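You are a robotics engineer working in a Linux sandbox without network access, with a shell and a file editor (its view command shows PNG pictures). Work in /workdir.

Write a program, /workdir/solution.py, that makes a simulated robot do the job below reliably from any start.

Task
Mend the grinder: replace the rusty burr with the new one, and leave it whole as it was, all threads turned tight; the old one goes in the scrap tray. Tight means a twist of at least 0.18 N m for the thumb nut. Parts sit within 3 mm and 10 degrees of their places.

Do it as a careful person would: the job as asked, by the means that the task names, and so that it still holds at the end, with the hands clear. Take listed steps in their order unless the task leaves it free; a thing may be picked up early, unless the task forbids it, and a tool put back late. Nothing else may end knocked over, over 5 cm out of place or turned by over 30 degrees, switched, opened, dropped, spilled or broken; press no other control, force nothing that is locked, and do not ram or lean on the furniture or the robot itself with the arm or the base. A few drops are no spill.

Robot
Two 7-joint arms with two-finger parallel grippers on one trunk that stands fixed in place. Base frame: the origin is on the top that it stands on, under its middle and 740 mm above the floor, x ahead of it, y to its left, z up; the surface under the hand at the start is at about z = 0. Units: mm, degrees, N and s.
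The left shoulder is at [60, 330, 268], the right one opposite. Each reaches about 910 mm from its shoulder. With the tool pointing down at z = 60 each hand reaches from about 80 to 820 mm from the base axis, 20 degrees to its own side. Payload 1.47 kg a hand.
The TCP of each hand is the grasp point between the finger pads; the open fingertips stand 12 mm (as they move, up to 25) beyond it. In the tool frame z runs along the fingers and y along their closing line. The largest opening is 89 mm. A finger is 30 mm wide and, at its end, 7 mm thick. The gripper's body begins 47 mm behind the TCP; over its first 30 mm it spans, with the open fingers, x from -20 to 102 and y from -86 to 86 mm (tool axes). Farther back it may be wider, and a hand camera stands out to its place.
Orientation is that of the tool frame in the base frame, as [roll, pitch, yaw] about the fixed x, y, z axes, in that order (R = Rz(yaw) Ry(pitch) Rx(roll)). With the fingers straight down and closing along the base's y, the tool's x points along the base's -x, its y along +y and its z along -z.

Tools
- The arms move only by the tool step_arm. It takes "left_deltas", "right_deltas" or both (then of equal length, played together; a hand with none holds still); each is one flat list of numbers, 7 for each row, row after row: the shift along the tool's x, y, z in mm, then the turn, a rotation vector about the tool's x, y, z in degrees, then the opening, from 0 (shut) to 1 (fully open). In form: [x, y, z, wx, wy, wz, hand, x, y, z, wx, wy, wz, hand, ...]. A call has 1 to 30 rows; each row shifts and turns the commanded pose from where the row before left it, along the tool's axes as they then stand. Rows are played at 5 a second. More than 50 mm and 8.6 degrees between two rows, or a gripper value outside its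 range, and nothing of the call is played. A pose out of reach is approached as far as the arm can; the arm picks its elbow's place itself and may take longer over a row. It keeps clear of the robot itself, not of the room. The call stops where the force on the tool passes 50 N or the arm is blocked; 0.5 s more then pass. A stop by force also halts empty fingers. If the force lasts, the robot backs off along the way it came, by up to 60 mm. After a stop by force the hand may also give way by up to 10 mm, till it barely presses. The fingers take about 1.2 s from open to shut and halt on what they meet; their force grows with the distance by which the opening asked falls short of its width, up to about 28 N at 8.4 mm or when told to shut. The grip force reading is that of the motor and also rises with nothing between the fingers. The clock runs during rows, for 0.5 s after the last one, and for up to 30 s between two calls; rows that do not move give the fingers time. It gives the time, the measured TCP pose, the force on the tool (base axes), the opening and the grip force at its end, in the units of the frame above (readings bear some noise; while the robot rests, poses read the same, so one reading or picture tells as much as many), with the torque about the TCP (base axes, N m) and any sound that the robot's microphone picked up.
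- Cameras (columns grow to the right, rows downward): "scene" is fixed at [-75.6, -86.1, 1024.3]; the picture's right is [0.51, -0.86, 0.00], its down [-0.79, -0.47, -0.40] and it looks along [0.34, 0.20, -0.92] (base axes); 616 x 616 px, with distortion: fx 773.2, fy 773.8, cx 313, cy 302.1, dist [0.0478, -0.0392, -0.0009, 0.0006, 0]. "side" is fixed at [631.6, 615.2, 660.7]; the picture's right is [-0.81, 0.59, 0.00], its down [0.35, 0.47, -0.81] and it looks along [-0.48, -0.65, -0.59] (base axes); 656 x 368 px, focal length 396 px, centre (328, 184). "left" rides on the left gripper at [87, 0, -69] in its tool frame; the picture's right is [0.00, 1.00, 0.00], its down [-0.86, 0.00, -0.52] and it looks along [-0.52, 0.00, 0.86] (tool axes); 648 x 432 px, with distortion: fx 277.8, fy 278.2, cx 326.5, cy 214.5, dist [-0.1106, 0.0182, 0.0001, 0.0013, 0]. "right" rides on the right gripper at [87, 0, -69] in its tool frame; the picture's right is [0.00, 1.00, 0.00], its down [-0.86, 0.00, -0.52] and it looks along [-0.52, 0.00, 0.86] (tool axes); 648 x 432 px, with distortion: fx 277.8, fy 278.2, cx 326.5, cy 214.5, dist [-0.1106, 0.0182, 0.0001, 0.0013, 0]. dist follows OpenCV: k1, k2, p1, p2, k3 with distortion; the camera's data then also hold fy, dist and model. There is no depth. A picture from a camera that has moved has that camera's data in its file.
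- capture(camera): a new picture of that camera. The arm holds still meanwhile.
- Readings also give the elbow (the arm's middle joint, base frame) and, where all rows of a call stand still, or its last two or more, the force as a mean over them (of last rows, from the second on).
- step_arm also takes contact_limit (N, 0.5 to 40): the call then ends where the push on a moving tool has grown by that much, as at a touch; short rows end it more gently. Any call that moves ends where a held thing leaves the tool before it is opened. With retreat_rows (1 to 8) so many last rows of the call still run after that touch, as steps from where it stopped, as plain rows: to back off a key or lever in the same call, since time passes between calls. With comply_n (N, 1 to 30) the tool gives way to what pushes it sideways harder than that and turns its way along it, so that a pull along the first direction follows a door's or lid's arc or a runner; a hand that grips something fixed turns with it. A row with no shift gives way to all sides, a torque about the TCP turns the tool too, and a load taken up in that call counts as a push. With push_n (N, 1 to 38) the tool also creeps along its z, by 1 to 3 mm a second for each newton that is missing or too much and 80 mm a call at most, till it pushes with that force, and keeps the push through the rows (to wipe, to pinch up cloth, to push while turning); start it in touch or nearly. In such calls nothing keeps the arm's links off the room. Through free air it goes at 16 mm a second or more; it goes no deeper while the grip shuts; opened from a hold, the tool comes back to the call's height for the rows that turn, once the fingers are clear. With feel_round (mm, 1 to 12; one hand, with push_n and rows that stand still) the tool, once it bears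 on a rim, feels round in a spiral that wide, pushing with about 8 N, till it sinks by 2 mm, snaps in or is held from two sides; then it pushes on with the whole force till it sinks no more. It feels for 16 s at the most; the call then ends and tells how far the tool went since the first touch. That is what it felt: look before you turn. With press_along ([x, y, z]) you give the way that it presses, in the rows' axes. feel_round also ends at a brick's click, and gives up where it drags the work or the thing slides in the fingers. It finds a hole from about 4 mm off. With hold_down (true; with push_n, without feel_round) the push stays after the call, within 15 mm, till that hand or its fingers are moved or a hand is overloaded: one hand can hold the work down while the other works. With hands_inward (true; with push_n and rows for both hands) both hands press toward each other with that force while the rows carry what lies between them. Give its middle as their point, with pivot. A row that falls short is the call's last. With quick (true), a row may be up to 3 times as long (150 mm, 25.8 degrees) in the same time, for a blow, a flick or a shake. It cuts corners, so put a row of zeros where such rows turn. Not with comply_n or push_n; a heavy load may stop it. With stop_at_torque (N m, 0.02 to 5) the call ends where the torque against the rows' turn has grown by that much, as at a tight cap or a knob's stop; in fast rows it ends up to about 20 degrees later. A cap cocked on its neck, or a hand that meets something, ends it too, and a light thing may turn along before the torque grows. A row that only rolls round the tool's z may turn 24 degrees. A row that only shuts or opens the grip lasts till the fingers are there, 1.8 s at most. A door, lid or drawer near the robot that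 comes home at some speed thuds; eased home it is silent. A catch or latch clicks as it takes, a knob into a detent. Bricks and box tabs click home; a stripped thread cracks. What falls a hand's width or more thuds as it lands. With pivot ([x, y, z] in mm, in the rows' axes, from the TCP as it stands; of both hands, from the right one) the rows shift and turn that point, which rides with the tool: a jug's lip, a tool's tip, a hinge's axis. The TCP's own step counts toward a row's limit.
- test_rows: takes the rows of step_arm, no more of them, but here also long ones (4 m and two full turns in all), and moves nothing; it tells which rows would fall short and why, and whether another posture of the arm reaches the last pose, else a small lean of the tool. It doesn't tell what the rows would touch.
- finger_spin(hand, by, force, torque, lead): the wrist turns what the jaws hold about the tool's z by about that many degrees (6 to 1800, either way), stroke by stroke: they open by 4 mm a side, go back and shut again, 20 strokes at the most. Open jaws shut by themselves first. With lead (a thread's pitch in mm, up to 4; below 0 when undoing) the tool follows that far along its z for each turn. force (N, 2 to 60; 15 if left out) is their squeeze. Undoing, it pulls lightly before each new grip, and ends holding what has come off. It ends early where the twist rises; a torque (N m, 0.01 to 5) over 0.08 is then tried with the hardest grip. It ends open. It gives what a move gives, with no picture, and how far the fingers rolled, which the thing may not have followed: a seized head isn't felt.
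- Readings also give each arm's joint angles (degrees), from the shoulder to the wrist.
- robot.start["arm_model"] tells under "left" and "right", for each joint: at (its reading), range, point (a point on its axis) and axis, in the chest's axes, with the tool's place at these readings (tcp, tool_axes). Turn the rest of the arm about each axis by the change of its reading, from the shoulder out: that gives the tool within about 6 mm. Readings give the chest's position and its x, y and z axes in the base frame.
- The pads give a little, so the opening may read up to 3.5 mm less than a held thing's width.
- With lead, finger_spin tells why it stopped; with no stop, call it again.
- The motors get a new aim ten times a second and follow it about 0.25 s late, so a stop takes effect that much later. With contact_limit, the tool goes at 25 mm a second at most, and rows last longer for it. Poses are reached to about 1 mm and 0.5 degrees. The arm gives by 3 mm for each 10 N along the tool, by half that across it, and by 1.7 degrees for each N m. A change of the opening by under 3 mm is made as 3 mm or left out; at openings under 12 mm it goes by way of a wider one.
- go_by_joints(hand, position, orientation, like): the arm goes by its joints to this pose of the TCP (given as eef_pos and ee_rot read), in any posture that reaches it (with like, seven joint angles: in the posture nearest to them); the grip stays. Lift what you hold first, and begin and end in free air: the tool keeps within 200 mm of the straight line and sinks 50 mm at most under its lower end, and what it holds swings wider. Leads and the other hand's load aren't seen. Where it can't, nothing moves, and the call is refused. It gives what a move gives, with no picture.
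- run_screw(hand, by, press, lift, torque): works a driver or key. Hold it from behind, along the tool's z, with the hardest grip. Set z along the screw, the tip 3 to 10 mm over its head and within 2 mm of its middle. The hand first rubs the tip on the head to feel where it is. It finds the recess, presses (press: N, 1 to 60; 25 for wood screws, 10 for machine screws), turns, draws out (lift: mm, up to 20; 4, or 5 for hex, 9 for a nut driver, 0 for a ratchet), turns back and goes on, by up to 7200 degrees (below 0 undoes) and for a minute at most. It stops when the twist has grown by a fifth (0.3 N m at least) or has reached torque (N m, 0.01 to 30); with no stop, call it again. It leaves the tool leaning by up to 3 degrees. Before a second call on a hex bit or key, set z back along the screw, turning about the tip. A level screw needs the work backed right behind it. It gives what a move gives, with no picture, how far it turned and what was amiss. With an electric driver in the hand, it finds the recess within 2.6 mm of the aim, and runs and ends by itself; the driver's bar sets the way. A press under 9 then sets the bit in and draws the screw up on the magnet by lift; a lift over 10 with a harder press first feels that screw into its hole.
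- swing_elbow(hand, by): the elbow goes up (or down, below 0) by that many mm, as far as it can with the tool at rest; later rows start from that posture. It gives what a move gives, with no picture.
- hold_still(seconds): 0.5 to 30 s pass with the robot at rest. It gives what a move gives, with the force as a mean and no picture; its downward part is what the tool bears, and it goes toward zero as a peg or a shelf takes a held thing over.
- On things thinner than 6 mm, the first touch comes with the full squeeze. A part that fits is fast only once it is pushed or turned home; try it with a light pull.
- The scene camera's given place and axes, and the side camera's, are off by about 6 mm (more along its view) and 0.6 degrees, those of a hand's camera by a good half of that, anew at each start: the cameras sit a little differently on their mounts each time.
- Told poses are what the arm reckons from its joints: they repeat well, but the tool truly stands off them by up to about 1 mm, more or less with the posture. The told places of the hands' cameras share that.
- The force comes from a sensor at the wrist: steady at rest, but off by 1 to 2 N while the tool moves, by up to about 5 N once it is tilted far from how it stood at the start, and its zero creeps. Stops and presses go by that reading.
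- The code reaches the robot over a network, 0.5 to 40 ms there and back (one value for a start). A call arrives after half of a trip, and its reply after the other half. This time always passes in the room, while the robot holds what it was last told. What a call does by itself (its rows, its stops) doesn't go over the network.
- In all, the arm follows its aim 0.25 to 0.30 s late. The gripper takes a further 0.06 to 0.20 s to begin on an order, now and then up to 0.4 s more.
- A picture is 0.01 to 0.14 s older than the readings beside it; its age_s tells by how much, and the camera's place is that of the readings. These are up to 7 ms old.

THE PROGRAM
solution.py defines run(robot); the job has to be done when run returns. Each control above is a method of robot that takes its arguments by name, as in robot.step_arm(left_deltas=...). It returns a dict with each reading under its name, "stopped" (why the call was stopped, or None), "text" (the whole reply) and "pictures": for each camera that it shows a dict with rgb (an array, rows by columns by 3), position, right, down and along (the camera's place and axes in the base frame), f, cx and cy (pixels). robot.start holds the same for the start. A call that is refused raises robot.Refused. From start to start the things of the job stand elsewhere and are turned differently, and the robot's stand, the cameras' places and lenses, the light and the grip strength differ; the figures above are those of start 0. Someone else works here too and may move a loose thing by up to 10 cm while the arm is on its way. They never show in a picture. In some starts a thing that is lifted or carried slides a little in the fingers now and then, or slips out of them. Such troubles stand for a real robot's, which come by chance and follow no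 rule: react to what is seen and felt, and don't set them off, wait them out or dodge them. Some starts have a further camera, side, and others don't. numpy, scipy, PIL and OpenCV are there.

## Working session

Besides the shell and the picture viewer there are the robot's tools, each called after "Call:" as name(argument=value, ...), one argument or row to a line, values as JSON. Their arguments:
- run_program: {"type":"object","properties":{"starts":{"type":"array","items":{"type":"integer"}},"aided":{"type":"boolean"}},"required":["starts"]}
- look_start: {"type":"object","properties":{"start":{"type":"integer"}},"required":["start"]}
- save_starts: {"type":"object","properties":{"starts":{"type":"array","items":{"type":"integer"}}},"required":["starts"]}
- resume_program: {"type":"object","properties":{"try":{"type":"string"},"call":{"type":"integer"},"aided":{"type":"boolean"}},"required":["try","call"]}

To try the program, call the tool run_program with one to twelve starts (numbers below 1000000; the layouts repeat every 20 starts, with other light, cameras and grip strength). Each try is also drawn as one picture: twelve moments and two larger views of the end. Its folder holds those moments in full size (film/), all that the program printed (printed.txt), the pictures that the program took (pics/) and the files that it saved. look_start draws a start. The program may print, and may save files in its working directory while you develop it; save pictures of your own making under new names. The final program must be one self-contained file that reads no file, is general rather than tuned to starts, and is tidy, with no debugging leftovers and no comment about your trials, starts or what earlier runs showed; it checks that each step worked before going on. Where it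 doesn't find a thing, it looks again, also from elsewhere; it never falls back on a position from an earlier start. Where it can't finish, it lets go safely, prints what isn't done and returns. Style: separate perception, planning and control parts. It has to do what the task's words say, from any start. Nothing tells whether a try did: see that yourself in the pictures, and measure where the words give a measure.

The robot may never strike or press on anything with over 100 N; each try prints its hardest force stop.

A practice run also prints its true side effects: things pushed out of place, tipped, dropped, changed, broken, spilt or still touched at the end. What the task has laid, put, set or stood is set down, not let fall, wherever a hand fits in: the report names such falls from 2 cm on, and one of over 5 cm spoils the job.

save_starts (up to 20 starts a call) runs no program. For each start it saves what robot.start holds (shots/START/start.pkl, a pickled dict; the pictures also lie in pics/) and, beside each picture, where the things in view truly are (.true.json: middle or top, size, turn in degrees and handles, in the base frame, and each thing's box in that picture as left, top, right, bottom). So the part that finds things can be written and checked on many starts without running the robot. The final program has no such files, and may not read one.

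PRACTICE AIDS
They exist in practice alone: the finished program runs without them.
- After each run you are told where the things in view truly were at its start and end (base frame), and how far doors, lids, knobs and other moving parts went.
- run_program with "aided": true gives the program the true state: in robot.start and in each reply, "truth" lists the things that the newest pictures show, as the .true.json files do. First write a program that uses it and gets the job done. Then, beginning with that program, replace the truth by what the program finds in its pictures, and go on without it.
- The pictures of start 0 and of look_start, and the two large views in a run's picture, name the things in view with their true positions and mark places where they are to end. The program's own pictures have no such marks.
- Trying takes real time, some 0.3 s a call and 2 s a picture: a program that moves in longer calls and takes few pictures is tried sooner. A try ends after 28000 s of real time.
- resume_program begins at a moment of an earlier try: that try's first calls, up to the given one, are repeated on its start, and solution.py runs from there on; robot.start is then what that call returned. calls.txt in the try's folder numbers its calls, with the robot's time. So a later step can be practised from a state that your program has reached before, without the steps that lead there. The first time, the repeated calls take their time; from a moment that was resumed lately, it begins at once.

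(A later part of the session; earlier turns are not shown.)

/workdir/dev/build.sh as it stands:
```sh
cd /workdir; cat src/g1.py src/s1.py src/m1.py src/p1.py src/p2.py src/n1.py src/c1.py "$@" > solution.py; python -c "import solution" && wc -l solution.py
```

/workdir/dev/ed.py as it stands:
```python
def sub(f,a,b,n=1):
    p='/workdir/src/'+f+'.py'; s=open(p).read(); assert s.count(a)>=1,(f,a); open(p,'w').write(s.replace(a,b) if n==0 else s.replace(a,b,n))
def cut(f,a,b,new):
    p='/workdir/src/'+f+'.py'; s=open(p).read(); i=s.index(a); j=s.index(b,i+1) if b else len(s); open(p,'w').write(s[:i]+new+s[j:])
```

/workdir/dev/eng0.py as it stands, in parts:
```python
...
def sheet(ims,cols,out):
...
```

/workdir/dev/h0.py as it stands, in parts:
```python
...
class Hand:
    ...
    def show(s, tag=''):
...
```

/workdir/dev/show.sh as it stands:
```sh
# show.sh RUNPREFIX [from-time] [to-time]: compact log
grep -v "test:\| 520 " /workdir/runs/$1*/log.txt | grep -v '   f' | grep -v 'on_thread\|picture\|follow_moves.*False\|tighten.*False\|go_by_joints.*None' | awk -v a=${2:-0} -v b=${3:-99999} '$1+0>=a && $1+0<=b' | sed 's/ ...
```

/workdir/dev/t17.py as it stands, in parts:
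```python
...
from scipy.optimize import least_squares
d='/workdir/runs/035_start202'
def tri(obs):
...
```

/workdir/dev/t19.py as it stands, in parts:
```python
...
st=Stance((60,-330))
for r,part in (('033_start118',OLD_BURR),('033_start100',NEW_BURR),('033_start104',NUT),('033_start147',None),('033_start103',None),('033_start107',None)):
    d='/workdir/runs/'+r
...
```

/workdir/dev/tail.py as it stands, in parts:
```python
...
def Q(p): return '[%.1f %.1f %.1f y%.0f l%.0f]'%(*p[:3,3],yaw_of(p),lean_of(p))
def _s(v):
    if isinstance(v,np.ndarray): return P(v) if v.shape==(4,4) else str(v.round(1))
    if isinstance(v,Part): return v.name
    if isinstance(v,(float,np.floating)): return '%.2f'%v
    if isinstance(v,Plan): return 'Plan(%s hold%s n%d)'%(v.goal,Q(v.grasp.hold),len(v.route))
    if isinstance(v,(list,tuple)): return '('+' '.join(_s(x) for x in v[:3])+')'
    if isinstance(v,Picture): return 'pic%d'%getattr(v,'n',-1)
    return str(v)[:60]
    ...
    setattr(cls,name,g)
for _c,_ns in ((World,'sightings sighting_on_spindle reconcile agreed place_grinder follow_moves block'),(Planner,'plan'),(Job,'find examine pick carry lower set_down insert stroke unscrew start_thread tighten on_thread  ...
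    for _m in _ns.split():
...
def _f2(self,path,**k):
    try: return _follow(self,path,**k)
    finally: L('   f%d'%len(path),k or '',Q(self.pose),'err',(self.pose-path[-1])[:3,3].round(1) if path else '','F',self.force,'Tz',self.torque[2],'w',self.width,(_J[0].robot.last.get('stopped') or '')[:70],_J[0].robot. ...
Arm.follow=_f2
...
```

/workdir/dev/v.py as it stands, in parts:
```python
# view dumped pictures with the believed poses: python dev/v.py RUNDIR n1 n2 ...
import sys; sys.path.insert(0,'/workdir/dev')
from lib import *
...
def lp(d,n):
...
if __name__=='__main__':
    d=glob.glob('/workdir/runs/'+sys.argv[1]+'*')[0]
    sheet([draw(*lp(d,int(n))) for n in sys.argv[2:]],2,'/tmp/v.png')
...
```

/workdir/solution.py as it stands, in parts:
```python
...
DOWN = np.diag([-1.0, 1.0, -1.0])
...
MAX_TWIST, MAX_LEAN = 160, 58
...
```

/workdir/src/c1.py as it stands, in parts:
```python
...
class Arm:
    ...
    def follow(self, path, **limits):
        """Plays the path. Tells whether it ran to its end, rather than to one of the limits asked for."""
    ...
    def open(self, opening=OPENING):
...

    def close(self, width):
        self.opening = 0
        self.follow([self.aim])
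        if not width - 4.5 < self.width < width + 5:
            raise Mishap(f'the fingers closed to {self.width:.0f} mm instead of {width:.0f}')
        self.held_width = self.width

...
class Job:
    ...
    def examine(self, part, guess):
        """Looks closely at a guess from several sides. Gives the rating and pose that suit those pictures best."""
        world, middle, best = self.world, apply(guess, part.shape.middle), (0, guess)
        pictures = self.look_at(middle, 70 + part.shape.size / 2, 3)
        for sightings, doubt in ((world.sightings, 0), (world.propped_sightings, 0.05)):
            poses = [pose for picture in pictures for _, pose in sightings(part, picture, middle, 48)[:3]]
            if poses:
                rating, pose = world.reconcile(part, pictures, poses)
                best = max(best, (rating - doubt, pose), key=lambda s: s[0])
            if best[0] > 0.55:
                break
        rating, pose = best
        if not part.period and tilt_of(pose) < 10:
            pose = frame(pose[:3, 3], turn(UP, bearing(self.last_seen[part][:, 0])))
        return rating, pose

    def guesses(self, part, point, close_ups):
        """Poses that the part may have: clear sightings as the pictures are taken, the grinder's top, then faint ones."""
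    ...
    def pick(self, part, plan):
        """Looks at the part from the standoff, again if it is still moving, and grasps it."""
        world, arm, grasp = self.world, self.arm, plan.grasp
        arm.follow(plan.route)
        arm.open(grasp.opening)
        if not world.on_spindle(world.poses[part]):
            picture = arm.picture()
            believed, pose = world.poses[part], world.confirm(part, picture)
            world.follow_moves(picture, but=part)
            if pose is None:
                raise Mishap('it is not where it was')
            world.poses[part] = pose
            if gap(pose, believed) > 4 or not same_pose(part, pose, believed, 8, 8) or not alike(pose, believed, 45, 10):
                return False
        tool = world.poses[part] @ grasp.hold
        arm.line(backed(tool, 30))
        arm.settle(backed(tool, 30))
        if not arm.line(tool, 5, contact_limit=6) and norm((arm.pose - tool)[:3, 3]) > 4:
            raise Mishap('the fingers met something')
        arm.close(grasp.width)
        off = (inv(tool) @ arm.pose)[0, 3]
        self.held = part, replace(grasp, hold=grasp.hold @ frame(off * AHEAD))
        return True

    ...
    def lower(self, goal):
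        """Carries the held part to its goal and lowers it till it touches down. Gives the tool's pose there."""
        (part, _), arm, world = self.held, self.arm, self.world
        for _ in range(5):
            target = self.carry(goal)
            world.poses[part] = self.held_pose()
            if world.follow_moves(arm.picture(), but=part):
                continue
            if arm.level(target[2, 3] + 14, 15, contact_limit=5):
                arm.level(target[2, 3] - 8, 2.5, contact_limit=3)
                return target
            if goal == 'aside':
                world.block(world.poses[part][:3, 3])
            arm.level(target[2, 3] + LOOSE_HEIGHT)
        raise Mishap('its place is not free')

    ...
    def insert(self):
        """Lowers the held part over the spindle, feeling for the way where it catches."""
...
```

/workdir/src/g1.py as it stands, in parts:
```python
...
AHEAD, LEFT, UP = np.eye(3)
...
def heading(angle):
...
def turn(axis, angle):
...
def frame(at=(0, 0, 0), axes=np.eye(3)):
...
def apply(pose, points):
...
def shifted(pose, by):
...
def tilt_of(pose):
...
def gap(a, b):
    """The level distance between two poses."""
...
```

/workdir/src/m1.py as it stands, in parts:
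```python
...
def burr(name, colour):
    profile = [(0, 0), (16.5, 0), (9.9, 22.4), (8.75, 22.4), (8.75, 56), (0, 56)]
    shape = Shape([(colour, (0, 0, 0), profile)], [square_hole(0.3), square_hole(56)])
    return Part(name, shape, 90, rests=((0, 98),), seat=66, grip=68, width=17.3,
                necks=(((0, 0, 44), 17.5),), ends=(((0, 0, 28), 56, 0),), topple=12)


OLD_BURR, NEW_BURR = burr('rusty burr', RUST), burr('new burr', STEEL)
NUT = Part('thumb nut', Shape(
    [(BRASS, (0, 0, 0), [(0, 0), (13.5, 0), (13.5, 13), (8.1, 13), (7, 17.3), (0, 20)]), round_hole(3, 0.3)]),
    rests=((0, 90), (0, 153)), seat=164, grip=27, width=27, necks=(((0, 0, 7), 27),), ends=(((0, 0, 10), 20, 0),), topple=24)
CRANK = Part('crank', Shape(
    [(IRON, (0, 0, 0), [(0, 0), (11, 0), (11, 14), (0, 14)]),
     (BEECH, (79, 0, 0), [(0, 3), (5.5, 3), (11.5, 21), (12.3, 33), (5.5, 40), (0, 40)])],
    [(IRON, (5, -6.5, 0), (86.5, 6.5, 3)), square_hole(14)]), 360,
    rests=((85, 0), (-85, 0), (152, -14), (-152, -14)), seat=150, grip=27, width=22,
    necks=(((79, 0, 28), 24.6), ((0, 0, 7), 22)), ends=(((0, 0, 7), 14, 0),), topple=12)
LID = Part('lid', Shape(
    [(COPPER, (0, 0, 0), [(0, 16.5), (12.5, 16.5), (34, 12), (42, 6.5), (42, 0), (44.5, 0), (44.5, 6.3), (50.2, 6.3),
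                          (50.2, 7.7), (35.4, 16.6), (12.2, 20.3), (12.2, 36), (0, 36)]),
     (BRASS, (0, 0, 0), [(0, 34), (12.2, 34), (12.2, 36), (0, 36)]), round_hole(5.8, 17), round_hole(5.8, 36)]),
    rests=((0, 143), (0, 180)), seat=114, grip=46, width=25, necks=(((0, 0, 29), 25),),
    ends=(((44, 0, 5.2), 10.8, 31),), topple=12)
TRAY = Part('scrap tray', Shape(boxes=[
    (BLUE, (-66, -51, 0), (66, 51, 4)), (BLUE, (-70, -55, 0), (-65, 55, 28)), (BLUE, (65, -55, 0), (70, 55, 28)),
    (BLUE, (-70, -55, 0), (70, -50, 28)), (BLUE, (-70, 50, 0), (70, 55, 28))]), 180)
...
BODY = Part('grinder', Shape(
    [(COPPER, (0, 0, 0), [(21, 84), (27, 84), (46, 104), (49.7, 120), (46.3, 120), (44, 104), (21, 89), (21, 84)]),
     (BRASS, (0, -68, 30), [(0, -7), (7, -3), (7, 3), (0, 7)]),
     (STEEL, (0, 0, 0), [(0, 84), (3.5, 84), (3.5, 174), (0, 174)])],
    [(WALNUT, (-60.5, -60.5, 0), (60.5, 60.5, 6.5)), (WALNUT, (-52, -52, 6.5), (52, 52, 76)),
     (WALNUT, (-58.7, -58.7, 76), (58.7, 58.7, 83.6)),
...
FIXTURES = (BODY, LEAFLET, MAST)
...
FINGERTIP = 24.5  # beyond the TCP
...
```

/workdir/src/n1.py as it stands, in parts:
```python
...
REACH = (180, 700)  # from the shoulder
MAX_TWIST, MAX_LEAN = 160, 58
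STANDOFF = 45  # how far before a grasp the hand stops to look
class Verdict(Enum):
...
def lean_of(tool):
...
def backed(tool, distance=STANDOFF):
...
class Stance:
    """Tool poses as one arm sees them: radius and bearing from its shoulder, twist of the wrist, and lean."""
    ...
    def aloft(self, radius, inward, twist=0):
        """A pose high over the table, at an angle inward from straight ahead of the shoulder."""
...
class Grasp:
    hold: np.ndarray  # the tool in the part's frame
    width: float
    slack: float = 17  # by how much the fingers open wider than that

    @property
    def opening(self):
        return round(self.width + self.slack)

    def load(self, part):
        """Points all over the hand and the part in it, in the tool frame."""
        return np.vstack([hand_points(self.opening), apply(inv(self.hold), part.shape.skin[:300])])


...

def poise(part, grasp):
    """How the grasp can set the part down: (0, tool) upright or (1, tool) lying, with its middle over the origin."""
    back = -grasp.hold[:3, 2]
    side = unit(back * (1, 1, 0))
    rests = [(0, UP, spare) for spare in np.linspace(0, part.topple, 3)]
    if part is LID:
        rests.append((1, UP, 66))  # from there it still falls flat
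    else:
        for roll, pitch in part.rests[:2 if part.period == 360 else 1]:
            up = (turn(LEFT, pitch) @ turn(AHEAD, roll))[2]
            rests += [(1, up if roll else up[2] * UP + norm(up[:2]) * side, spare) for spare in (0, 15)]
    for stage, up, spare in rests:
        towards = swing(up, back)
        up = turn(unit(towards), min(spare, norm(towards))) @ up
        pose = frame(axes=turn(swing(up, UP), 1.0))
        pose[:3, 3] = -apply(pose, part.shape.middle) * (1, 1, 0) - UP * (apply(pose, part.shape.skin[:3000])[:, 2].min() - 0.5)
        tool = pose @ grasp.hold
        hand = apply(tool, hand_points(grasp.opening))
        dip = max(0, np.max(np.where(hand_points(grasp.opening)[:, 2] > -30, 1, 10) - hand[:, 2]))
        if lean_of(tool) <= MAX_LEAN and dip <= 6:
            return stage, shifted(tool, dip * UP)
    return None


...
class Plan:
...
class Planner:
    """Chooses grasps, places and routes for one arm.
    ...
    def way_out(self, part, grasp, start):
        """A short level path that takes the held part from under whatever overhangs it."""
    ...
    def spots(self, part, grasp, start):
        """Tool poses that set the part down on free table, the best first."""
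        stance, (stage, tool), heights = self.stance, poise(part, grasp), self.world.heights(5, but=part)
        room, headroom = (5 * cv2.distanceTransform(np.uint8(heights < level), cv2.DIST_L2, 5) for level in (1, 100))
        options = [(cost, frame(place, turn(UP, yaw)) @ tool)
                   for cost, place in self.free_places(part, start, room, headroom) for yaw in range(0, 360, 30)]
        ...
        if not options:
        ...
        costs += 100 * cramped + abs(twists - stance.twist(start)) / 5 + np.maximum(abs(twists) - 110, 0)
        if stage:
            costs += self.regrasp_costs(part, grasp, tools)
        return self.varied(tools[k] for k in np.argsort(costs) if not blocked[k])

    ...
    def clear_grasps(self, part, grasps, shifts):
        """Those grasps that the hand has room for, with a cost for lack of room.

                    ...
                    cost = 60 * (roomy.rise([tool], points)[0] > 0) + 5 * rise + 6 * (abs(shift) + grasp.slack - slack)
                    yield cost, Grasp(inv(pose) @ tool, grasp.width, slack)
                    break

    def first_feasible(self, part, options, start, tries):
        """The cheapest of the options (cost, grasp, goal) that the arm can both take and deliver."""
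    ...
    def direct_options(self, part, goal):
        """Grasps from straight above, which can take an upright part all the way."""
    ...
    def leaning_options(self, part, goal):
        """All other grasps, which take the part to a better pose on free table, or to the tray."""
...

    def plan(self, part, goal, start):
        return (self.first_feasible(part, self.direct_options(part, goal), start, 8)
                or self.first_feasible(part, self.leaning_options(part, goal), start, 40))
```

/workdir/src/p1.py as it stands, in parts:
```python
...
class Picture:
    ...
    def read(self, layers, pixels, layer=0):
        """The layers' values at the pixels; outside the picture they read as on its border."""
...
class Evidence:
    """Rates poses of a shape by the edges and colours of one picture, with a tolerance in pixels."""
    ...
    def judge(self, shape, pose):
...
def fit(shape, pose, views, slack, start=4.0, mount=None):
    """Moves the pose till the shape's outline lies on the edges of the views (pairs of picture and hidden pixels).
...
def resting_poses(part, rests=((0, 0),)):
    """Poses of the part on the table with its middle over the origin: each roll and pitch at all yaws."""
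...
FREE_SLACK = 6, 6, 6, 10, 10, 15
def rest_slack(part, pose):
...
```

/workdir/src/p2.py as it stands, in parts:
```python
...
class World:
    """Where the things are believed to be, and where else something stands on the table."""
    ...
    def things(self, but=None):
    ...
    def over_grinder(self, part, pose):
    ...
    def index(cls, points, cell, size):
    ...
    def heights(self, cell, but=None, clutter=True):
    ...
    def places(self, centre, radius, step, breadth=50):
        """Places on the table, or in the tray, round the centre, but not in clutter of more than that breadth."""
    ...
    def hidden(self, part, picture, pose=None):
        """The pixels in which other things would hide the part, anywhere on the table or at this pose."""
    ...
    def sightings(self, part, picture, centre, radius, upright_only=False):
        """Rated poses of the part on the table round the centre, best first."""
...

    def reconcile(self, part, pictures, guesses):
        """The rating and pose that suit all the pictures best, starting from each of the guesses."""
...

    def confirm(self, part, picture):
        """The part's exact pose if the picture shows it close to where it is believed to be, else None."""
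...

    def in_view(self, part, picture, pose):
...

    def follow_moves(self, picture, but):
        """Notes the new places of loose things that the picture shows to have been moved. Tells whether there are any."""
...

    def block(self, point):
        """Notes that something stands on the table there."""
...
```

View /tmp/v.png

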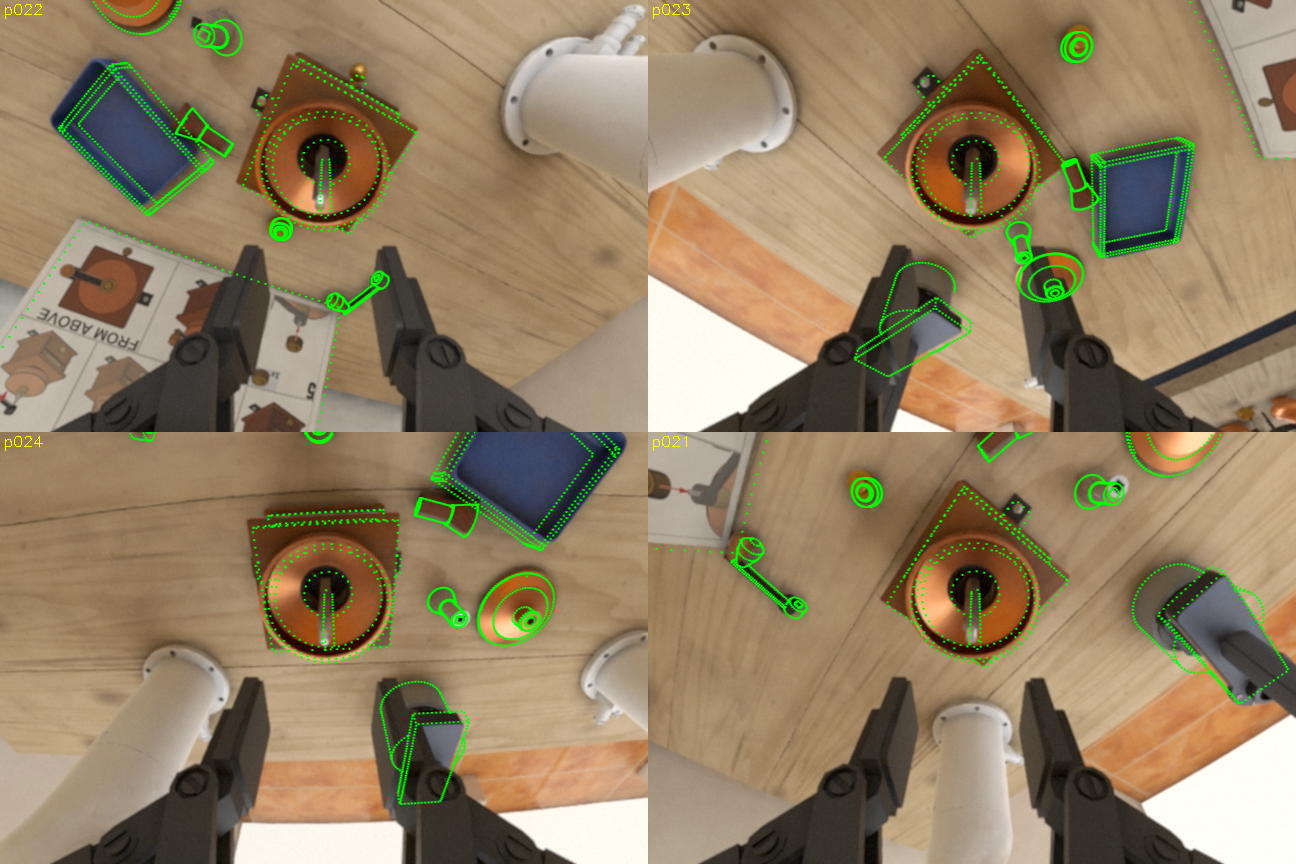

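```bash
cd /workdir; python - <<'E'
exec(open('/workdir/dev/ed.py').read())
sub('m1',"necks=(((0, 0, 44), 17.5),)","necks=(((0, 0, 45), 17.5),)")
E
cat > dev/t20.py <<'E'
import sys; sys.path.insert(0,'/workdir/dev')
from v import *
from scipy.spatial import cKDTree
st=Stance((60,-330)); rng=np.random.default_rng(int(sys.argv[1])); res={}; ims=[]
for r,n in (('033_start118',20),('033_start100',20),('033_start104',25),('033_start107',25),('035_start202',19)):
    p,w0=lp('/workdir/runs/'+r,n)
    for k in range(int(sys.argv[2])):
        p,w=lp('/workdir/runs/'+r,n)
        part=[NUT,CRANK,LID,NEW_BURR,NEW_BURR,OLD_BURR][k%6]; w.poses.pop(part,None)
        tree=cKDTree(np.vstack([apply(at,t.shape.skin[:60000]) for t,at in w.things()]))
        rests=((0,0),)+part.rests; rest=rests[rng.integers(len(rests))] if part.period!=90 else rests[1]
        pose=frame(axes=turn(UP,rng.uniform(0,360)))@resting_poses(part,[rest])[0]
        free=lambda q: tree.query(apply(q,part.shape.skin[:500]),distance_upper_bound=2)[0].min()>1.5
        pl=w.places(w.poses[BODY][:3,3],230,7)
        for _ in range(500):
            c=pl[rng.integers(len(pl))]; q=shifted(pose,c); d=heading(rng.uniform(0,360))
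            if c[0]<120 or gap(q,w.poses[BODY])<90 or w.heights(5)[World.index(c,5,(180,290))]>0 or not free(q): continue
            for s in range(30):
                if not free(shifted(q,2*d)): break
                q=shifted(q,2*d)
            else: continue
            break
        w.poses[part]=q
        plan=Planner(w,st,lambda path:Verdict.FREE,st,[]).plan(part,'tray' if part is OLD_BURR and TRAY in w.poses else 'aside',st.aloft(430,30))
        key=(part.name.split()[-1],rest); res.setdefault(key,[]).append(plan is not None)
        if plan is None:
            h=w.heights(1.0) if 0 else w.heights(2.5); i,j=World.index(apply(q,part.shape.middle),2.5,h.shape)
            im=cv2.applyColorMap(np.uint8(np.clip(h/200,0,1)**.5*255),cv2.COLORMAP_TURBO)[...,::-1].copy(); im[h==0]=255
            im=cv2.resize(np.pad(im,((40,40),(40,40),(0,0)))[i:i+80,j:j+80][::-1,::-1],(200,200),interpolation=cv2.INTER_NEAREST); cv2.putText(im,'%s %s'%key,(2,12),0,.4,(0,0,0),1); ims.append(im)
for k,v in sorted(res.items()): print(k,sum(v),len(v))
if ims: sheet(ims[:24],6,'/tmp/v.png')
E
time python dev/t20.py 0 36
```

```text
('burr', (0, 98)) 61 90
('crank', (-152, -14)) 2 5
('crank', (-85, 0)) 5 5
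('crank', (0, 0)) 8 8
('crank', (85, 0)) 1 3
('crank', (152, -14)) 5 9
('lid', (0, 0)) 10 12
('lid', (0, 143)) 9 10
('lid', (0, 180)) 0 8
('nut', (0, 0)) 7 8
('nut', (0, 90)) 3 11
('nut', (0, 153)) 7 11
real	2m44.854s
user	4m36.387s
sys	0m0.840s
```

View /tmp/v.png

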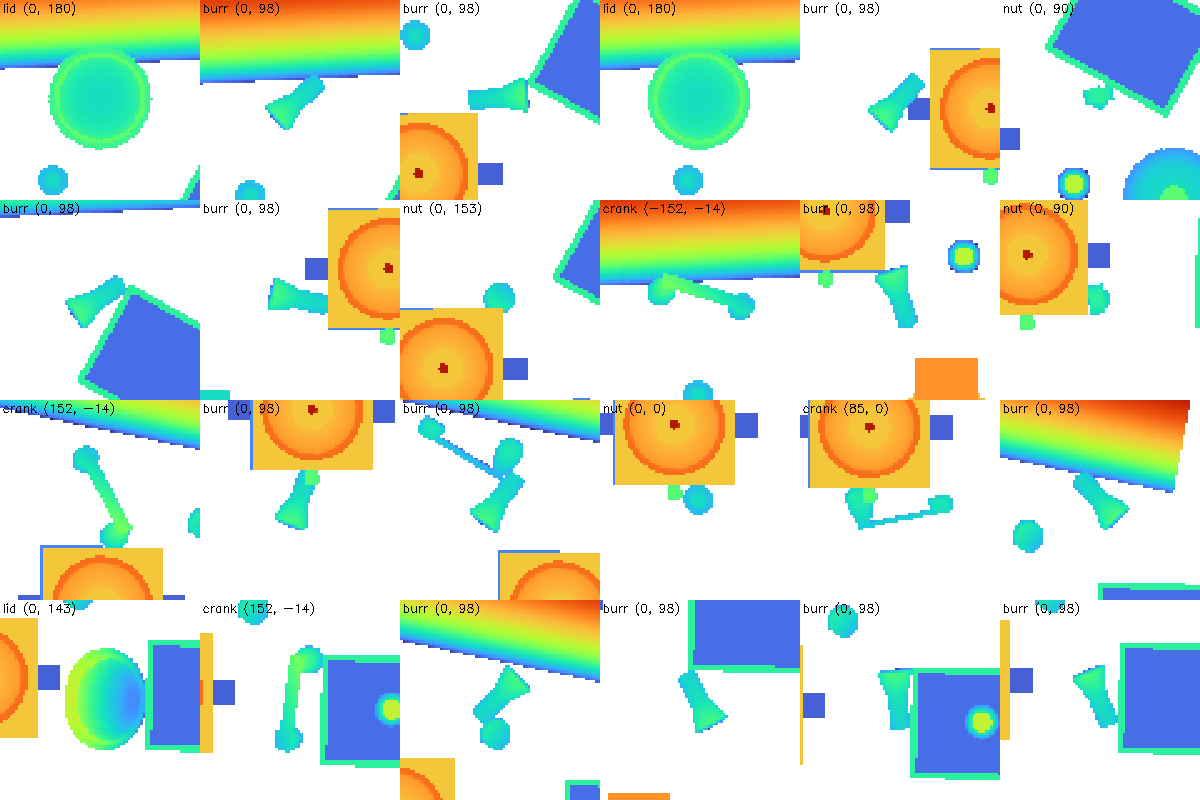

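```bash
cd /workdir; python - <<'E'
exec(open('/workdir/dev/ed.py').read())
sub('m1',"necks=(((0, 0, 45), 17.5),)","necks=(((0, 0, 45), 17.5), ((0, 0, 33), 17.5))")
sub('n1',"MAX_TWIST, MAX_LEAN = 160, 58","MAX_TWIST, MAX_LEAN = 160, 60")
sub('n1',"""    slack: float = 17  # by how much the fingers open wider than that
""","""    slack: float = 17  # by how much the fingers open wider than that
    attitude: np.ndarray = None  # only of a rough grasp, in which the part may turn: its upward direction when taken

    @property
    def rough(self):
        return self.attitude is not None
""")
sub('n1',"def poise(",'''def rough_grasps(part, pose):
    """Grasps at any angle to the part as it lies, for cramped places."""
    points = apply(pose, part.shape.skin[:500])
    middles = [middle for middle, *_ in part.necks] + [part.shape.skin.mean(0), 7 * UP]
    for middle, yaw, lean in product(middles, range(0, 360, 15), (0, 15, -15, 35, -35)):
        tool = backed(frame(apply(pose, np.array(middle)), turn(UP, yaw) @ turn(LEFT, lean) @ DOWN), FINGERTIP - 7)
        x, y, z = apply(inv(tool), points).T
        across = y[(abs(x) < 15) & (z < FINGERTIP)]
        if len(across) > 20 and np.ptp(across) < 70 and z.min() > -40:
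            hold = inv(pose) @ tool @ frame(LEFT * (across.min() + across.max()) / 2)
            yield Grasp(hold, round(np.ptp(across)) + 1, attitude=pose[2, :3])


def poise(''')
sub('n1',"""    if part is LID:
        rests.append((1, UP, 66))""","""    if grasp.rough:
        rests = [(1, grasp.attitude, 0)]
    elif part is LID:
        rests.append((1, UP, 66))""")
sub('n1',"yield cost, Grasp(inv(pose) @ tool, grasp.width, slack)","yield cost, replace(grasp, hold=inv(pose) @ tool, slack=slack)")
sub('n1','''    def plan(self, part, goal, start):
        return (self.first_feasible(part, self.direct_options(part, goal), start, 8)
                or self.first_feasible(part, self.leaning_options(part, goal), start, 40))
''','''    def rough_options(self, part):
        """The last resort: grasps that only get the part out of a cramped place."""
        pose = self.world.poses[part]
        for cost, grasp in self.clear_grasps(part, rough_grasps(part, pose), (0, 6, -6)):
            if poise(part, grasp):
                yield cost + 2 * grasp.width + lean_of(pose @ grasp.hold), grasp, 'aside'

    def plan(self, part, goal, start):
        return (self.first_feasible(part, self.direct_options(part, goal), start, 8)
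                or self.first_feasible(part, self.leaning_options(part, goal), start, 40)
                or self.first_feasible(part, self.rough_options(part), start, 20))
''')
sub('n1',"""        if stage:
            costs += self.regrasp""","""        if stage and not grasp.rough:
            costs += self.regrasp""")
sub('c1',"""    def close(self, width):
        self.opening = 0
        self.follow([self.aim])
        if not width - 4.5 < self.width < width + 5:""","""    def close(self, width, rough=False):
        self.opening = 0
        self.follow([self.aim])
        if not (2 if rough else width - 4.5) < self.width < width + 5:""")
sub('c1',"arm.close(grasp.width)","arm.close(grasp.width, grasp.rough)")
sub('c1',"(part, _), arm, world = self.held, self.arm, self.world","(part, grasp), arm, world = self.held, self.arm, self.world")
sub('c1',"""                return target
            if goal == 'aside':""","""                return target
            if grasp.rough:
                return target
            if goal == 'aside':""")
sub('c1',"""        rating, pose = best
        if not part.period""","""        world.review(pictures, but=part)
        rating, pose = best
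        if not part.period""")
cut('p2',"    def follow_moves(","    def block(",'''    def loose(self, but):
        return [(part, pose) for part, pose in self.things(but) if part not in FIXTURES and not self.over_grinder(part, pose)]

    def review(self, pictures, but):
        """Corrects the poses of the loose things that several of the pictures show."""
        for part, pose in self.loose(but):
            showing = [picture for picture in pictures if self.in_view(part, picture, pose)]
            if len(showing) > 1:
                rating, better = self.reconcile(part, showing, [pose], free=False)
                if rating > 0.4:
                    self.poses[part] = better

    def follow_moves(self, picture, but):
        """Notes the new places of loose things that the picture shows to have been moved. Tells whether there are any."""
        moved = False
        for part, pose in self.loose(but):
            if self.in_view(part, picture, pose) and self.confirm(part, picture) is None:
                for rating, seen in self.sightings(part, picture, pose[:3, 3], 130, tilt_of(pose) < 10)[:1]:
                    if rating > (0.27 if part is TRAY else 0.55) and gap(seen, pose) > 12:
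                        self.poses[part], moved = seen, True
        return moved

''')
cut('p2',"    def reconcile(","    def confirm(",'''    def reconcile(self, part, pictures, guesses, free=True):
        """The rating and pose that suit all the pictures best, starting from each guess; if free, at any tilt too."""
        views = [(picture, self.hidden(part, picture, guesses[0])) for picture in pictures]
        evidence = [Evidence(*view, 1) for view in views]
        fits = [(0, fit(part.shape, pose, views, rest_slack(part, pose))) for pose in guesses]
        fits += [(0.02, fit(part.shape, pose, views, FREE_SLACK)) for pose in guesses if free]
        return max(((np.mean([e.judge(part.shape, pose) for e in evidence]) - doubt, pose) for doubt, pose in fits), key=lambda s: s[0])

''')
E
sed -i "s/res.setdefault(key,\[\]).append(plan is not None)/res.setdefault(key,[]).append((plan is not None,bool(plan and plan.grasp.rough)))/; s/print(k,sum(v),len(v))/print(k,np.sum(v,0),len(v))/" dev/t20.py; export OMP_NUM_THREADS=1; time python dev/t20.py 0 36
```

```text
('burr', (0, 98)) [87 26] 90
('crank', (-152, -14)) [4 2] 5
('crank', (-85, 0)) [5 0] 5
('crank', (0, 0)) [8 0] 8
('crank', (85, 0)) [3 2] 3
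('crank', (152, -14)) [9 4] 9
('lid', (0, 0)) [12  2] 12
('lid', (0, 143)) [10  1] 10
('lid', (0, 180)) [7 0] 8
('nut', (0, 0)) [7 0] 8
('nut', (0, 90)) [6 3] 11
('nut', (0, 153)) [11  4] 11
real	3m30.756s
user	3m26.222s
sys	0m1.644s
```

View /tmp/v.png

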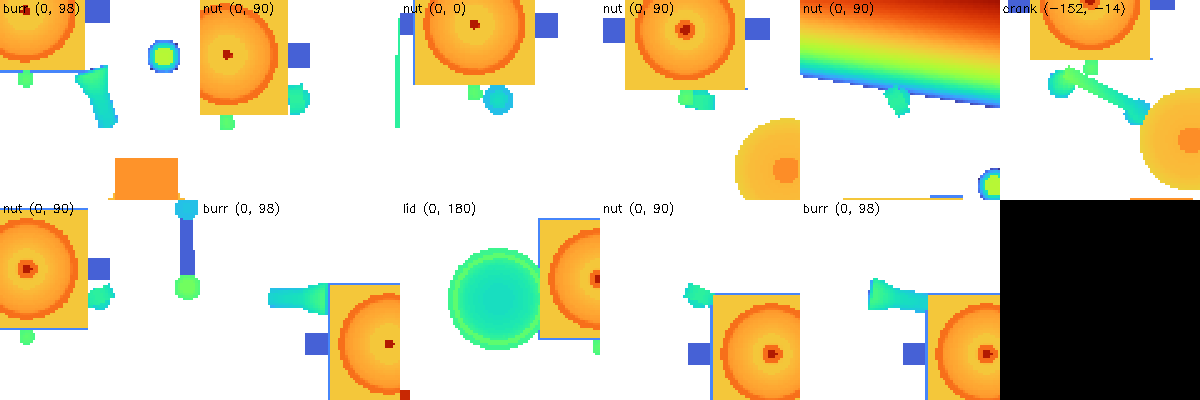

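```bash
cd /workdir; python - <<'E'
s=open('dev/tail.py').read()
s=s.replace("'w',self.width,","'w',self.width,'J',np.round(_J[0].robot.last.get(self.side+'_joint angles',[0]))[:3],")
s=s.replace("'Plan(%s hold%s n%d)'%(v.goal,Q(v.grasp.hold),len(v.route))","'Plan(%s hold%s w%.0f+%.0f%s n%d)'%(v.goal,Q(v.grasp.hold),v.grasp.width,v.grasp.slack,' ROUGH'*v.grasp.rough,len(v.route))")
s=s.replace("spot swap_arms","park swap_arms").replace("(Planner,'plan')","(Planner,'plan way_out')")
s=s.replace("    if isinstance(v,Part)","    if isinstance(v,Grasp): return ''\n    if isinstance(v,Part)")
open('dev/tail.py','w').write(s)
s=open('dev/show.sh').read().replace("on_thread\\|","on_thread\\|way_out.*-> ()\\|")
open('dev/show.sh','w').write(s)
E
bash dev/build.sh dev/tail.py dev/drop.py
```

```text
1940 solution.py
```

Call:
run_program(
  starts=[100,102,103,104,107,118,147,101],
  aided=true,
)

```text
start 100: the program ran to its end; ended at 730 s after 516 calls; force stops 0; side effects: wm burr was dropped, not set down; wm crank was dropped, not set down; wm nut was dropped, not set down; wm lid was dropped, not set down; picture: runs/037_start100/film.png
truly, at the start (base frame, mm): new burr middle [150.0, -14.0, 28.0], turned 39.0 degrees; hopper lid middle [270.0, 120.0, 132.0], turned -90.0 degrees; grinder crank middle [270.0, 79.0, 170.0], turned -90.0 degrees; thumb nut middle [270.0, 120.0, 174.0], turned -90.0 degrees; scrap tray top [251.0, -123.0, 4.0], turned 88.0 degrees; grinder leaflet middle [534.0, 61.0, 133.0], turned -101.0 degrees; grounds drawer middle [255.0, 120.0, 24.0], slid to 0.0 (shut 0.0, open 60.0); scrap tray middle [251.0, -123.0, 14.0], turned 88.0 degrees
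truly, at the end (base frame, mm): new burr middle [270.0, 120.0, 94.0], turned 180.0 degrees; hopper lid middle [392.0, -427.0, 22.0], turned -129.0 degrees; grinder crank middle [350.0, 39.0, 20.0], turned -128.0 degrees; thumb nut middle [149.0, 122.0, 10.0], turned -180.0 degrees; rusty burr middle [250.0, -120.0, 32.0], turned -122.0 degrees; scrap tray top [251.0, -123.0, 4.0], turned 88.0 degrees
truly, parts that move: grounds drawer slides from 0 (shut) to 60 (open) mm: 0 at the start, 0 to 0 on the way, 0 at the end
thumb nut: dropped on purpose
crank: dropped on purpose
new burr: dropped on purpose
new burr: dropped on purpose
lid: dropped on purpose
lid: neither hand can get at it
lid: neither hand can get at it
lid: neither hand can get at it
lid: neither hand can get at it
Stopped: the lid cannot be brought to its place. Not done: fit the lid; fit the crank; fit the thumb nut.
t 730 real 920 cpu 113 pics 61 tests 153

start 102: the program ran to its end; ended at 727 s after 824 calls; force stops 0; side effects: none; picture: runs/037_start102/film.png
truly, at the start (base frame, mm): new burr middle [87.0, 222.0, 28.0], turned 141.0 degrees; hopper lid middle [220.0, 270.0, 132.0], turned -90.0 degrees; grinder crank middle [220.0, 229.0, 170.0], turned -90.0 degrees; thumb nut middle [220.0, 270.0, 174.0], turned -90.0 degrees; scrap tray top [270.0, -40.0, 4.0], turned -90.0 degrees; scrap tray middle [270.0, -40.0, 14.0], turned -90.0 degrees; grounds drawer middle [205.0, 270.0, 24.0], slid to 0.0 (shut 0.0, open 60.0)
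truly, at the end (base frame, mm): new burr middle [221.0, 270.0, 94.0], turned -90.0 degrees; hopper lid middle [221.0, 270.0, 132.0], turned -96.0 degrees; grinder crank middle [221.0, 230.0, 170.0], turned -89.0 degrees; thumb nut middle [220.0, 270.0, 174.0], turned -66.0 degrees; rusty burr middle [270.0, -38.0, 32.0], turned -120.0 degrees; scrap tray top [270.0, -40.0, 4.0], turned -90.0 degrees; scrap tray middle [270.0, -40.0, 14.0], turned -90.0 degrees; grounds drawer middle [205.0, 270.0, 24.0], slid to 0.0 (shut 0.0, open 60.0)
truly, parts that move: grounds drawer slides from 0 (shut) to 60 (open) mm: 0 at the start, 0 to 0 on the way, 0 at the end
new burr: it is not where it was
new burr: the arm was stopped (out of reach)
new burr: the arm was stopped (out of reach)
new burr: it did not stay where it was set down
lid: dropped on purpose
Done: the new burr is in, the thumb nut is tight and the rusty burr is in the scrap tray.
t 728 real 1103 cpu 93 pics 51 tests 413

start 103: the program ran to its end; ended at 605 s after 389 calls; force stops 0; side effects: wm burr old was dropped, not set down; picture: runs/037_start103/film.png
truly, at the start (base frame, mm): new burr middle [345.0, -3.0, 28.0], turned 38.0 degrees; hopper lid middle [270.0, 120.0, 132.0], turned -90.0 degrees; grinder crank middle [270.0, 79.0, 170.0], turned -90.0 degrees; thumb nut middle [270.0, 120.0, 174.0], turned -90.0 degrees; scrap tray top [209.0, -38.0, 4.0], turned 20.0 degrees; grounds drawer middle [255.0, 120.0, 24.0], slid to 0.0 (shut 0.0, open 60.0); grinder leaflet middle [612.0, 162.0, 133.0], turned -87.0 degrees
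truly, at the end (base frame, mm): new burr middle [345.0, -3.0, 28.0], turned 38.0 degrees; hopper lid middle [350.0, -140.0, 18.0], turned -120.0 degrees; grinder crank middle [445.0, -8.0, 20.0], turned -115.0 degrees; thumb nut middle [429.0, 101.0, 10.0], turned 90.0 degrees; rusty burr middle [260.0, 132.0, 108.0], turned -25.0 degrees; scrap tray top [209.0, -38.0, 4.0], turned 20.0 degrees
truly, parts that move: grounds drawer slides from 0 (shut) to 60 (open) mm: 0 at the start, 0 to 0 on the way, 0 at the end
crank: dropped on purpose
rusty burr: dropped on purpose
rusty burr: neither hand can get at it
rusty burr: neither hand can get at it
rusty burr: neither hand can get at it
rusty burr: neither hand can get at it
Stopped: the rusty burr cannot be brought to its place. Not done: put the rusty burr in the scrap tray; fit the new burr; fit the lid; fit the crank; fit the thumb nut.
t 605 real 780 cpu 111 pics 58 tests 117

start 104: the program ran to its end; ended at 793 s after 657 calls; force stops 0; side effects: none; picture: runs/037_start104/film.png
truly, at the start (base frame, mm): new burr middle [387.0, 89.0, 28.0], turned -70.0 degrees; hopper lid middle [220.0, 170.0, 132.0], turned -90.0 degrees; grinder crank middle [220.0, 129.0, 170.0], turned -90.0 degrees; thumb nut middle [220.0, 170.0, 174.0], turned -90.0 degrees; scrap tray top [270.0, -140.0, 4.0], turned -90.0 degrees; grinder leaflet middle [570.0, 44.0, 133.0], turned -93.0 degrees; scrap tray middle [270.0, -140.0, 14.0], turned -90.0 degrees; grounds drawer middle [205.0, 170.0, 24.0], slid to 0.0 (shut 0.0, open 60.0)
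truly, at the end (base frame, mm): new burr middle [220.0, 170.0, 94.0], turned -90.0 degrees; hopper lid middle [220.0, 171.0, 132.0], turned -84.0 degrees; grinder crank middle [217.0, 130.0, 170.0], turned -95.0 degrees; thumb nut middle [220.0, 170.0, 174.0], turned 50.0 degrees; rusty burr middle [279.0, -136.0, 17.0], turned 176.0 degrees; scrap tray top [270.0, -140.0, 4.0], turned -90.0 degrees; scrap tray middle [270.0, -140.0, 14.0], turned -90.0 degrees; grinder leaflet middle [570.0, 44.0, 133.0], turned -93.0 degrees; grounds drawer middle [205.0, 170.0, 24.0], slid to 0.0 (shut 0.0, open 60.0)
truly, parts that move: grounds drawer slides from 0 (shut) to 60 (open) mm: 0 at the start, 0 to 0 on the way, 0 at the end
lid: dropped on purpose
rusty burr: dropped on purpose
rusty burr: dropped on purpose
crank: dropped on purpose
crank: dropped on purpose
thumb nut: dropped on purpose
thumb nut: the arm was stopped (out of reach)
Done: the new burr is in, the thumb nut is tight and the rusty burr is in the scrap tray.
t 793 real 1050 cpu 107 pics 70 tests 219

start 107: the program ran to its end; ended at 849 s after 747 calls; force stops 0; side effects: none; picture: runs/037_start107/film.png
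truly, at the start (base frame, mm): new burr middle [342.0, -24.0, 28.0], turned -63.0 degrees; hopper lid middle [270.0, 70.0, 132.0], turned -90.0 degrees; grinder crank middle [270.0, 29.0, 170.0], turned -90.0 degrees; thumb nut middle [270.0, 70.0, 174.0], turned -90.0 degrees; scrap tray top [320.0, -240.0, 4.0], turned -90.0 degrees; grinder leaflet middle [541.0, 113.0, 133.0], turned -100.0 degrees; grounds drawer middle [255.0, 70.0, 24.0], slid to 0.0 (shut 0.0, open 60.0); scrap tray middle [320.0, -240.0, 14.0], turned -90.0 degrees
truly, at the end (base frame, mm): new burr middle [270.0, 70.0, 94.0], turned 0.0 degrees; hopper lid middle [271.0, 70.0, 132.0], turned -134.0 degrees; grinder crank middle [268.0, 30.0, 170.0], turned -93.0 degrees; thumb nut middle [270.0, 70.0, 174.0], turned 47.0 degrees; rusty burr middle [320.0, -233.0, 17.0], turned -10.0 degrees; scrap tray top [320.0, -240.0, 4.0], turned -90.0 degrees; scrap tray middle [320.0, -240.0, 14.0], turned -90.0 degrees; grounds drawer middle [255.0, 70.0, 24.0], slid to 0.0 (shut 0.0, open 60.0)
truly, parts that move: grounds drawer slides from 0 (shut) to 60 (open) mm: 0 at the start, 0 to 0 on the way, 0 at the end
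thumb nut: dropped on purpose
lid: dropped on purpose
rusty burr: dropped on purpose
crank: dropped on purpose
crank: the arm was stopped (out of reach)
crank: dropped on purpose
thumb nut: dropped on purpose
Done: the new burr is in, the thumb nut is tight and the rusty burr is in the scrap tray.
t 849 real 1128 cpu 110 pics 66 tests 299

start 118: the program ran to its end; ended at 1131 s after 850 calls; force stops 0; side effects: wm scrap was pushed out of place; picture: runs/037_start118/film.png
truly, at the start (base frame, mm): new burr middle [174.0, -20.0, 28.0], turned -84.0 degrees; hopper lid middle [220.0, 120.0, 132.0], turned -90.0 degrees; grinder crank middle [220.0, 79.0, 170.0], turned -90.0 degrees; thumb nut middle [220.0, 120.0, 174.0], turned -90.0 degrees; scrap tray top [323.0, -83.0, 4.0], turned 63.0 degrees; scrap tray middle [323.0, -83.0, 14.0], turned 63.0 degrees; grinder leaflet middle [572.0, 70.0, 133.0], turned -87.0 degrees; grounds drawer middle [205.0, 120.0, 24.0], slid to 0.0 (shut 0.0, open 60.0)
truly, at the end (base frame, mm): new burr middle [174.0, -20.0, 28.0], turned -84.0 degrees; hopper lid middle [426.0, -212.0, 18.0], turned -149.0 degrees; grinder crank middle [516.0, -304.0, 13.0], turned -140.0 degrees; thumb nut middle [360.0, 140.0, 10.0], turned -143.0 degrees; rusty burr middle [388.0, -337.0, 22.0], turned -156.0 degrees; scrap tray top [434.0, -300.0, 13.0], turned 16.0 degrees; scrap tray middle [435.0, -302.0, 22.0], turned 16.0 degrees; porch pitcher middle [610.0, -412.0, 69.0], turned -90.0 degrees
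truly, parts that move: grounds drawer slides from 0 (shut) to 60 (open) mm: 0 at the start, 0 to 0 on the way, 0 at the end
thumb nut: dropped on purpose
crank: dropped on purpose
rusty burr: dropped on purpose
rusty burr: dropped on purpose
rusty burr: the fingers met something
rusty burr: the fingers met something
rusty burr: it slipped from the fingers
rusty burr: the fingers closed to 24 mm instead of 18
rusty burr: the fingers met something
rusty burr: it is not where it was
rusty burr: the fingers closed to 24 mm instead of 18
rusty burr: the fingers met something
rusty burr: the fingers met something
rusty burr: the fingers met something
rusty burr: it is not where it was
rusty burr: the fingers closed to 25 mm instead of 18
rusty burr: the fingers met something
rusty burr: the fingers met something
rusty burr: the fingers met something
rusty burr: the fingers closed to 24 mm instead of 18
rusty burr: the fingers closed to 24 mm instead of 18
rusty burr: the fingers met something
rusty burr: the fingers met something
rusty burr: the fingers met something
rusty burr: it is not where it was
rusty burr: the fingers met something
rusty burr: it is not where it was
rusty burr: the fingers met something
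rusty burr: the fingers closed to 25 mm instead of 18
rusty burr: the fingers met something
Stopped: the rusty burr cannot be brought to its place. Not done: put the rusty burr in the scrap tray; fit the new burr; fit the lid; fit the crank; fit the thumb nut.
t 1131 real 1449 cpu 320 pics 154 tests 256

start 147: the program ran to its end; ended at 1607 s after 1196 calls; force stops 25, the hardest at 71 N; side effects: wm lid was dropped, not set down; wm burr old was dropped, not set down; wm nut was dropped, not set down; wm crank was dropped, not set down; picture: runs/037_start147/film.png
truly, at the start (base frame, mm): new burr middle [342.0, -24.0, 28.0], turned -63.0 degrees; hopper lid middle [270.0, 70.0, 132.0], turned -90.0 degrees; grinder crank middle [270.0, 29.0, 170.0], turned -90.0 degrees; thumb nut middle [270.0, 70.0, 174.0], turned -90.0 degrees; scrap tray top [320.0, -240.0, 4.0], turned -90.0 degrees; grinder leaflet middle [541.0, 113.0, 133.0], turned -100.0 degrees; grounds drawer middle [255.0, 70.0, 24.0], slid to 0.0 (shut 0.0, open 60.0)
truly, at the end (base frame, mm): new burr middle [270.0, 69.0, 94.0], turned 0.0 degrees; hopper lid middle [270.0, 71.0, 132.0], turned 169.0 degrees; grinder crank middle [271.0, 27.0, 166.0], turned -90.0 degrees; thumb nut middle [257.0, -26.0, 10.0], turned -91.0 degrees; rusty burr middle [318.0, -219.0, 17.0], turned 94.0 degrees; scrap tray top [320.0, -240.0, 4.0], turned -90.0 degrees; grounds drawer middle [255.0, 70.0, 24.0], slid to 0.0 (shut 0.0, open 60.0); scrap tray middle [320.0, -240.0, 14.0], turned -90.0 degrees; grinder leaflet middle [541.0, 113.0, 133.0], turned -100.0 degrees
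truly, parts that move: grounds drawer slides from 0 (shut) to 60 (open) mm: 0 at the start, 0 to 0 on the way, 0 at the end
stop); the commanded pose is now the measured one)
thumb nut: the arm was stopped (stopped in row 29 (left hand): the force on the tool passed its limit at 50 N (the readings are from after the stop); the commanded pose is now the measured one)
thumb nut: the arm was stopped (stopped in row 1 (left hand): the force on the tool passed its limit at 56 N (the readings are from after the stop); the commanded pose is now the measured one)
thumb nut: the arm was stopped (stopped in row 1 (left hand): the force on the tool passed its limit at 52 N (the readings are from after the stop); the commanded pose is now the measured one)
thumb nut: the arm was stopped (stopped in row 20 (left hand): the force on the tool passed its limit at 50 N (the readings are from after the stop); the commanded pose is now the measured one)
thumb nut: the arm was stopped (stopped in row 20 (left hand): the force on the tool passed its limit at 50 N (the readings are from after the stop); the commanded pose is now the measured one)
thumb nut: the arm was stopped (stopped in row 1 (left hand): the force on the tool passed its limit at 50 N (the readings are from after the stop); the commanded pose is now the measured one)
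thumb nut: the arm was stopped (stopped in row 1 (left hand): the force on the tool passed its limit at 58 N (the readings are from after the stop); the commanded pose is now the measured one)
thumb nut: the arm was stopped (stopped in row 1 (left hand): the force on the tool passed its limit at 58 N (the readings are from after the stop); the commanded pose is now the measured one)
thumb nut: the arm was stopped (stopped in row 1 (left hand): the force on the tool passed its limit at 71 N (the readings are from after the stop); the commanded pose is now the measured one)
thumb nut: the arm was stopped (stopped in row 1 (left hand): the force on the tool passed its limit at 50 N (the readings are from after the stop); the commanded pose is now the measured one)
thumb nut: the arm was stopped (stopped in row 20 (left hand): the force on the tool passed its limit at 50 N (the readings are from after the stop); the commanded pose is now the measured one)
thumb nut: the arm was stopped (stopped in row 20 (left hand): the force on the tool passed its limit at 50 N (the readings are from after the stop); the commanded pose is now the measured one)
Stopped: the thumb nut cannot be brought to its place. Not done: fit the thumb nut.
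t 1606 real 1860 cpu 287 pics 217 tests 440

start 101: the program ran to its end; ended at 1920 s after 4183 calls; force stops 0; side effects: none; picture: runs/037_start101/film.png
truly, at the start (base frame, mm): new burr middle [200.0, -36.0, 28.0], turned 90.0 degrees; hopper lid middle [170.0, 120.0, 132.0], turned -90.0 degrees; grinder crank middle [170.0, 79.0, 170.0], turned -90.0 degrees; thumb nut middle [170.0, 120.0, 174.0], turned -90.0 degrees; scrap tray top [220.0, -190.0, 4.0], turned -90.0 degrees; grinder leaflet middle [488.0, 35.0, 133.0], turned -100.0 degrees; grounds drawer middle [155.0, 120.0, 24.0], slid to 0.0 (shut 0.0, open 60.0)
truly, at the end (base frame, mm): new burr middle [170.0, 120.0, 94.0], turned 90.0 degrees; hopper lid middle [169.0, 120.0, 132.0], turned 177.0 degrees; grinder crank middle [170.0, 78.0, 166.0], turned -90.0 degrees; thumb nut middle [170.0, 120.0, 179.0], turned 126.0 degrees; rusty burr middle [226.0, -186.0, 32.0], turned -120.0 degrees; scrap tray top [220.0, -190.0, 4.0], turned -90.0 degrees; grounds drawer middle [155.0, 120.0, 24.0], slid to 0.0 (shut 0.0, open 60.0); grinder leaflet middle [492.0, 34.0, 133.0], turned -101.0 degrees; scrap tray middle [220.0, -190.0, 14.0], turned -90.0 degrees; clay dish middle [560.0, 650.0, 19.0], turned -90.0 degrees
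truly, parts that move: grounds drawer slides from 0 (shut) to 60 (open) mm: 0 at the start, 0 to 0 on the way, 0 at the end
crank: dropped on purpose
lid: dropped on purpose
lid: dropped on purpose
thumb nut: the arm was stopped (out of reach)
thumb nut: the arm was stopped (out of reach)
thumb nut: the arm was stopped (out of reach)
thumb nut: the arm was stopped (out of reach)
thumb nut: the arm was stopped (out of reach)
thumb nut: dropped on purpose
thumb nut: dropped on purpose
thumb nut: the arm was stopped (out of reach)
thumb nut: the arm was stopped (out of reach)
thumb nut: the arm was stopped (out of reach)
thumb nut: the arm was stopped (out of reach)
thumb nut: the arm was stopped (out of reach)
thumb nut: the arm was stopped (out of reach)
thumb nut: the arm was stopped (out of reach)
thumb nut: the arm was stopped (out of reach)
thumb nut: the arm was stopped (out of reach)
thumb nut: the arm was stopped (out of reach)
thumb nut: the arm was stopped (out of reach)
thumb nut: the arm was stopped (out of reach)
thumb nut: the arm was stopped (out of reach)
thumb nut: the arm was stopped (out of reach)
thumb nut: the arm was stopped (out of reach)
thumb nut: the arm was stopped (out of reach)
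thumb nut: the arm was stopped (out of reach)
thumb nut: the arm was stopped (out of reach)
thumb nut: the arm was stopped (out of reach)
thumb nut: the arm was stopped (out of reach)
thumb nut: the arm was stopped (out of reach)
thumb nut: the arm was stopped (out of reach)
thumb nut: the arm was stopped (out of reach)
Stopped: the thumb nut cannot be brought to its place. Not done: fit the thumb nut.
The hand could not be drawn clear: the arm was stopped (out of reach).
t 1920 real 2693 cpu 122 pics 68 tests 3162
```

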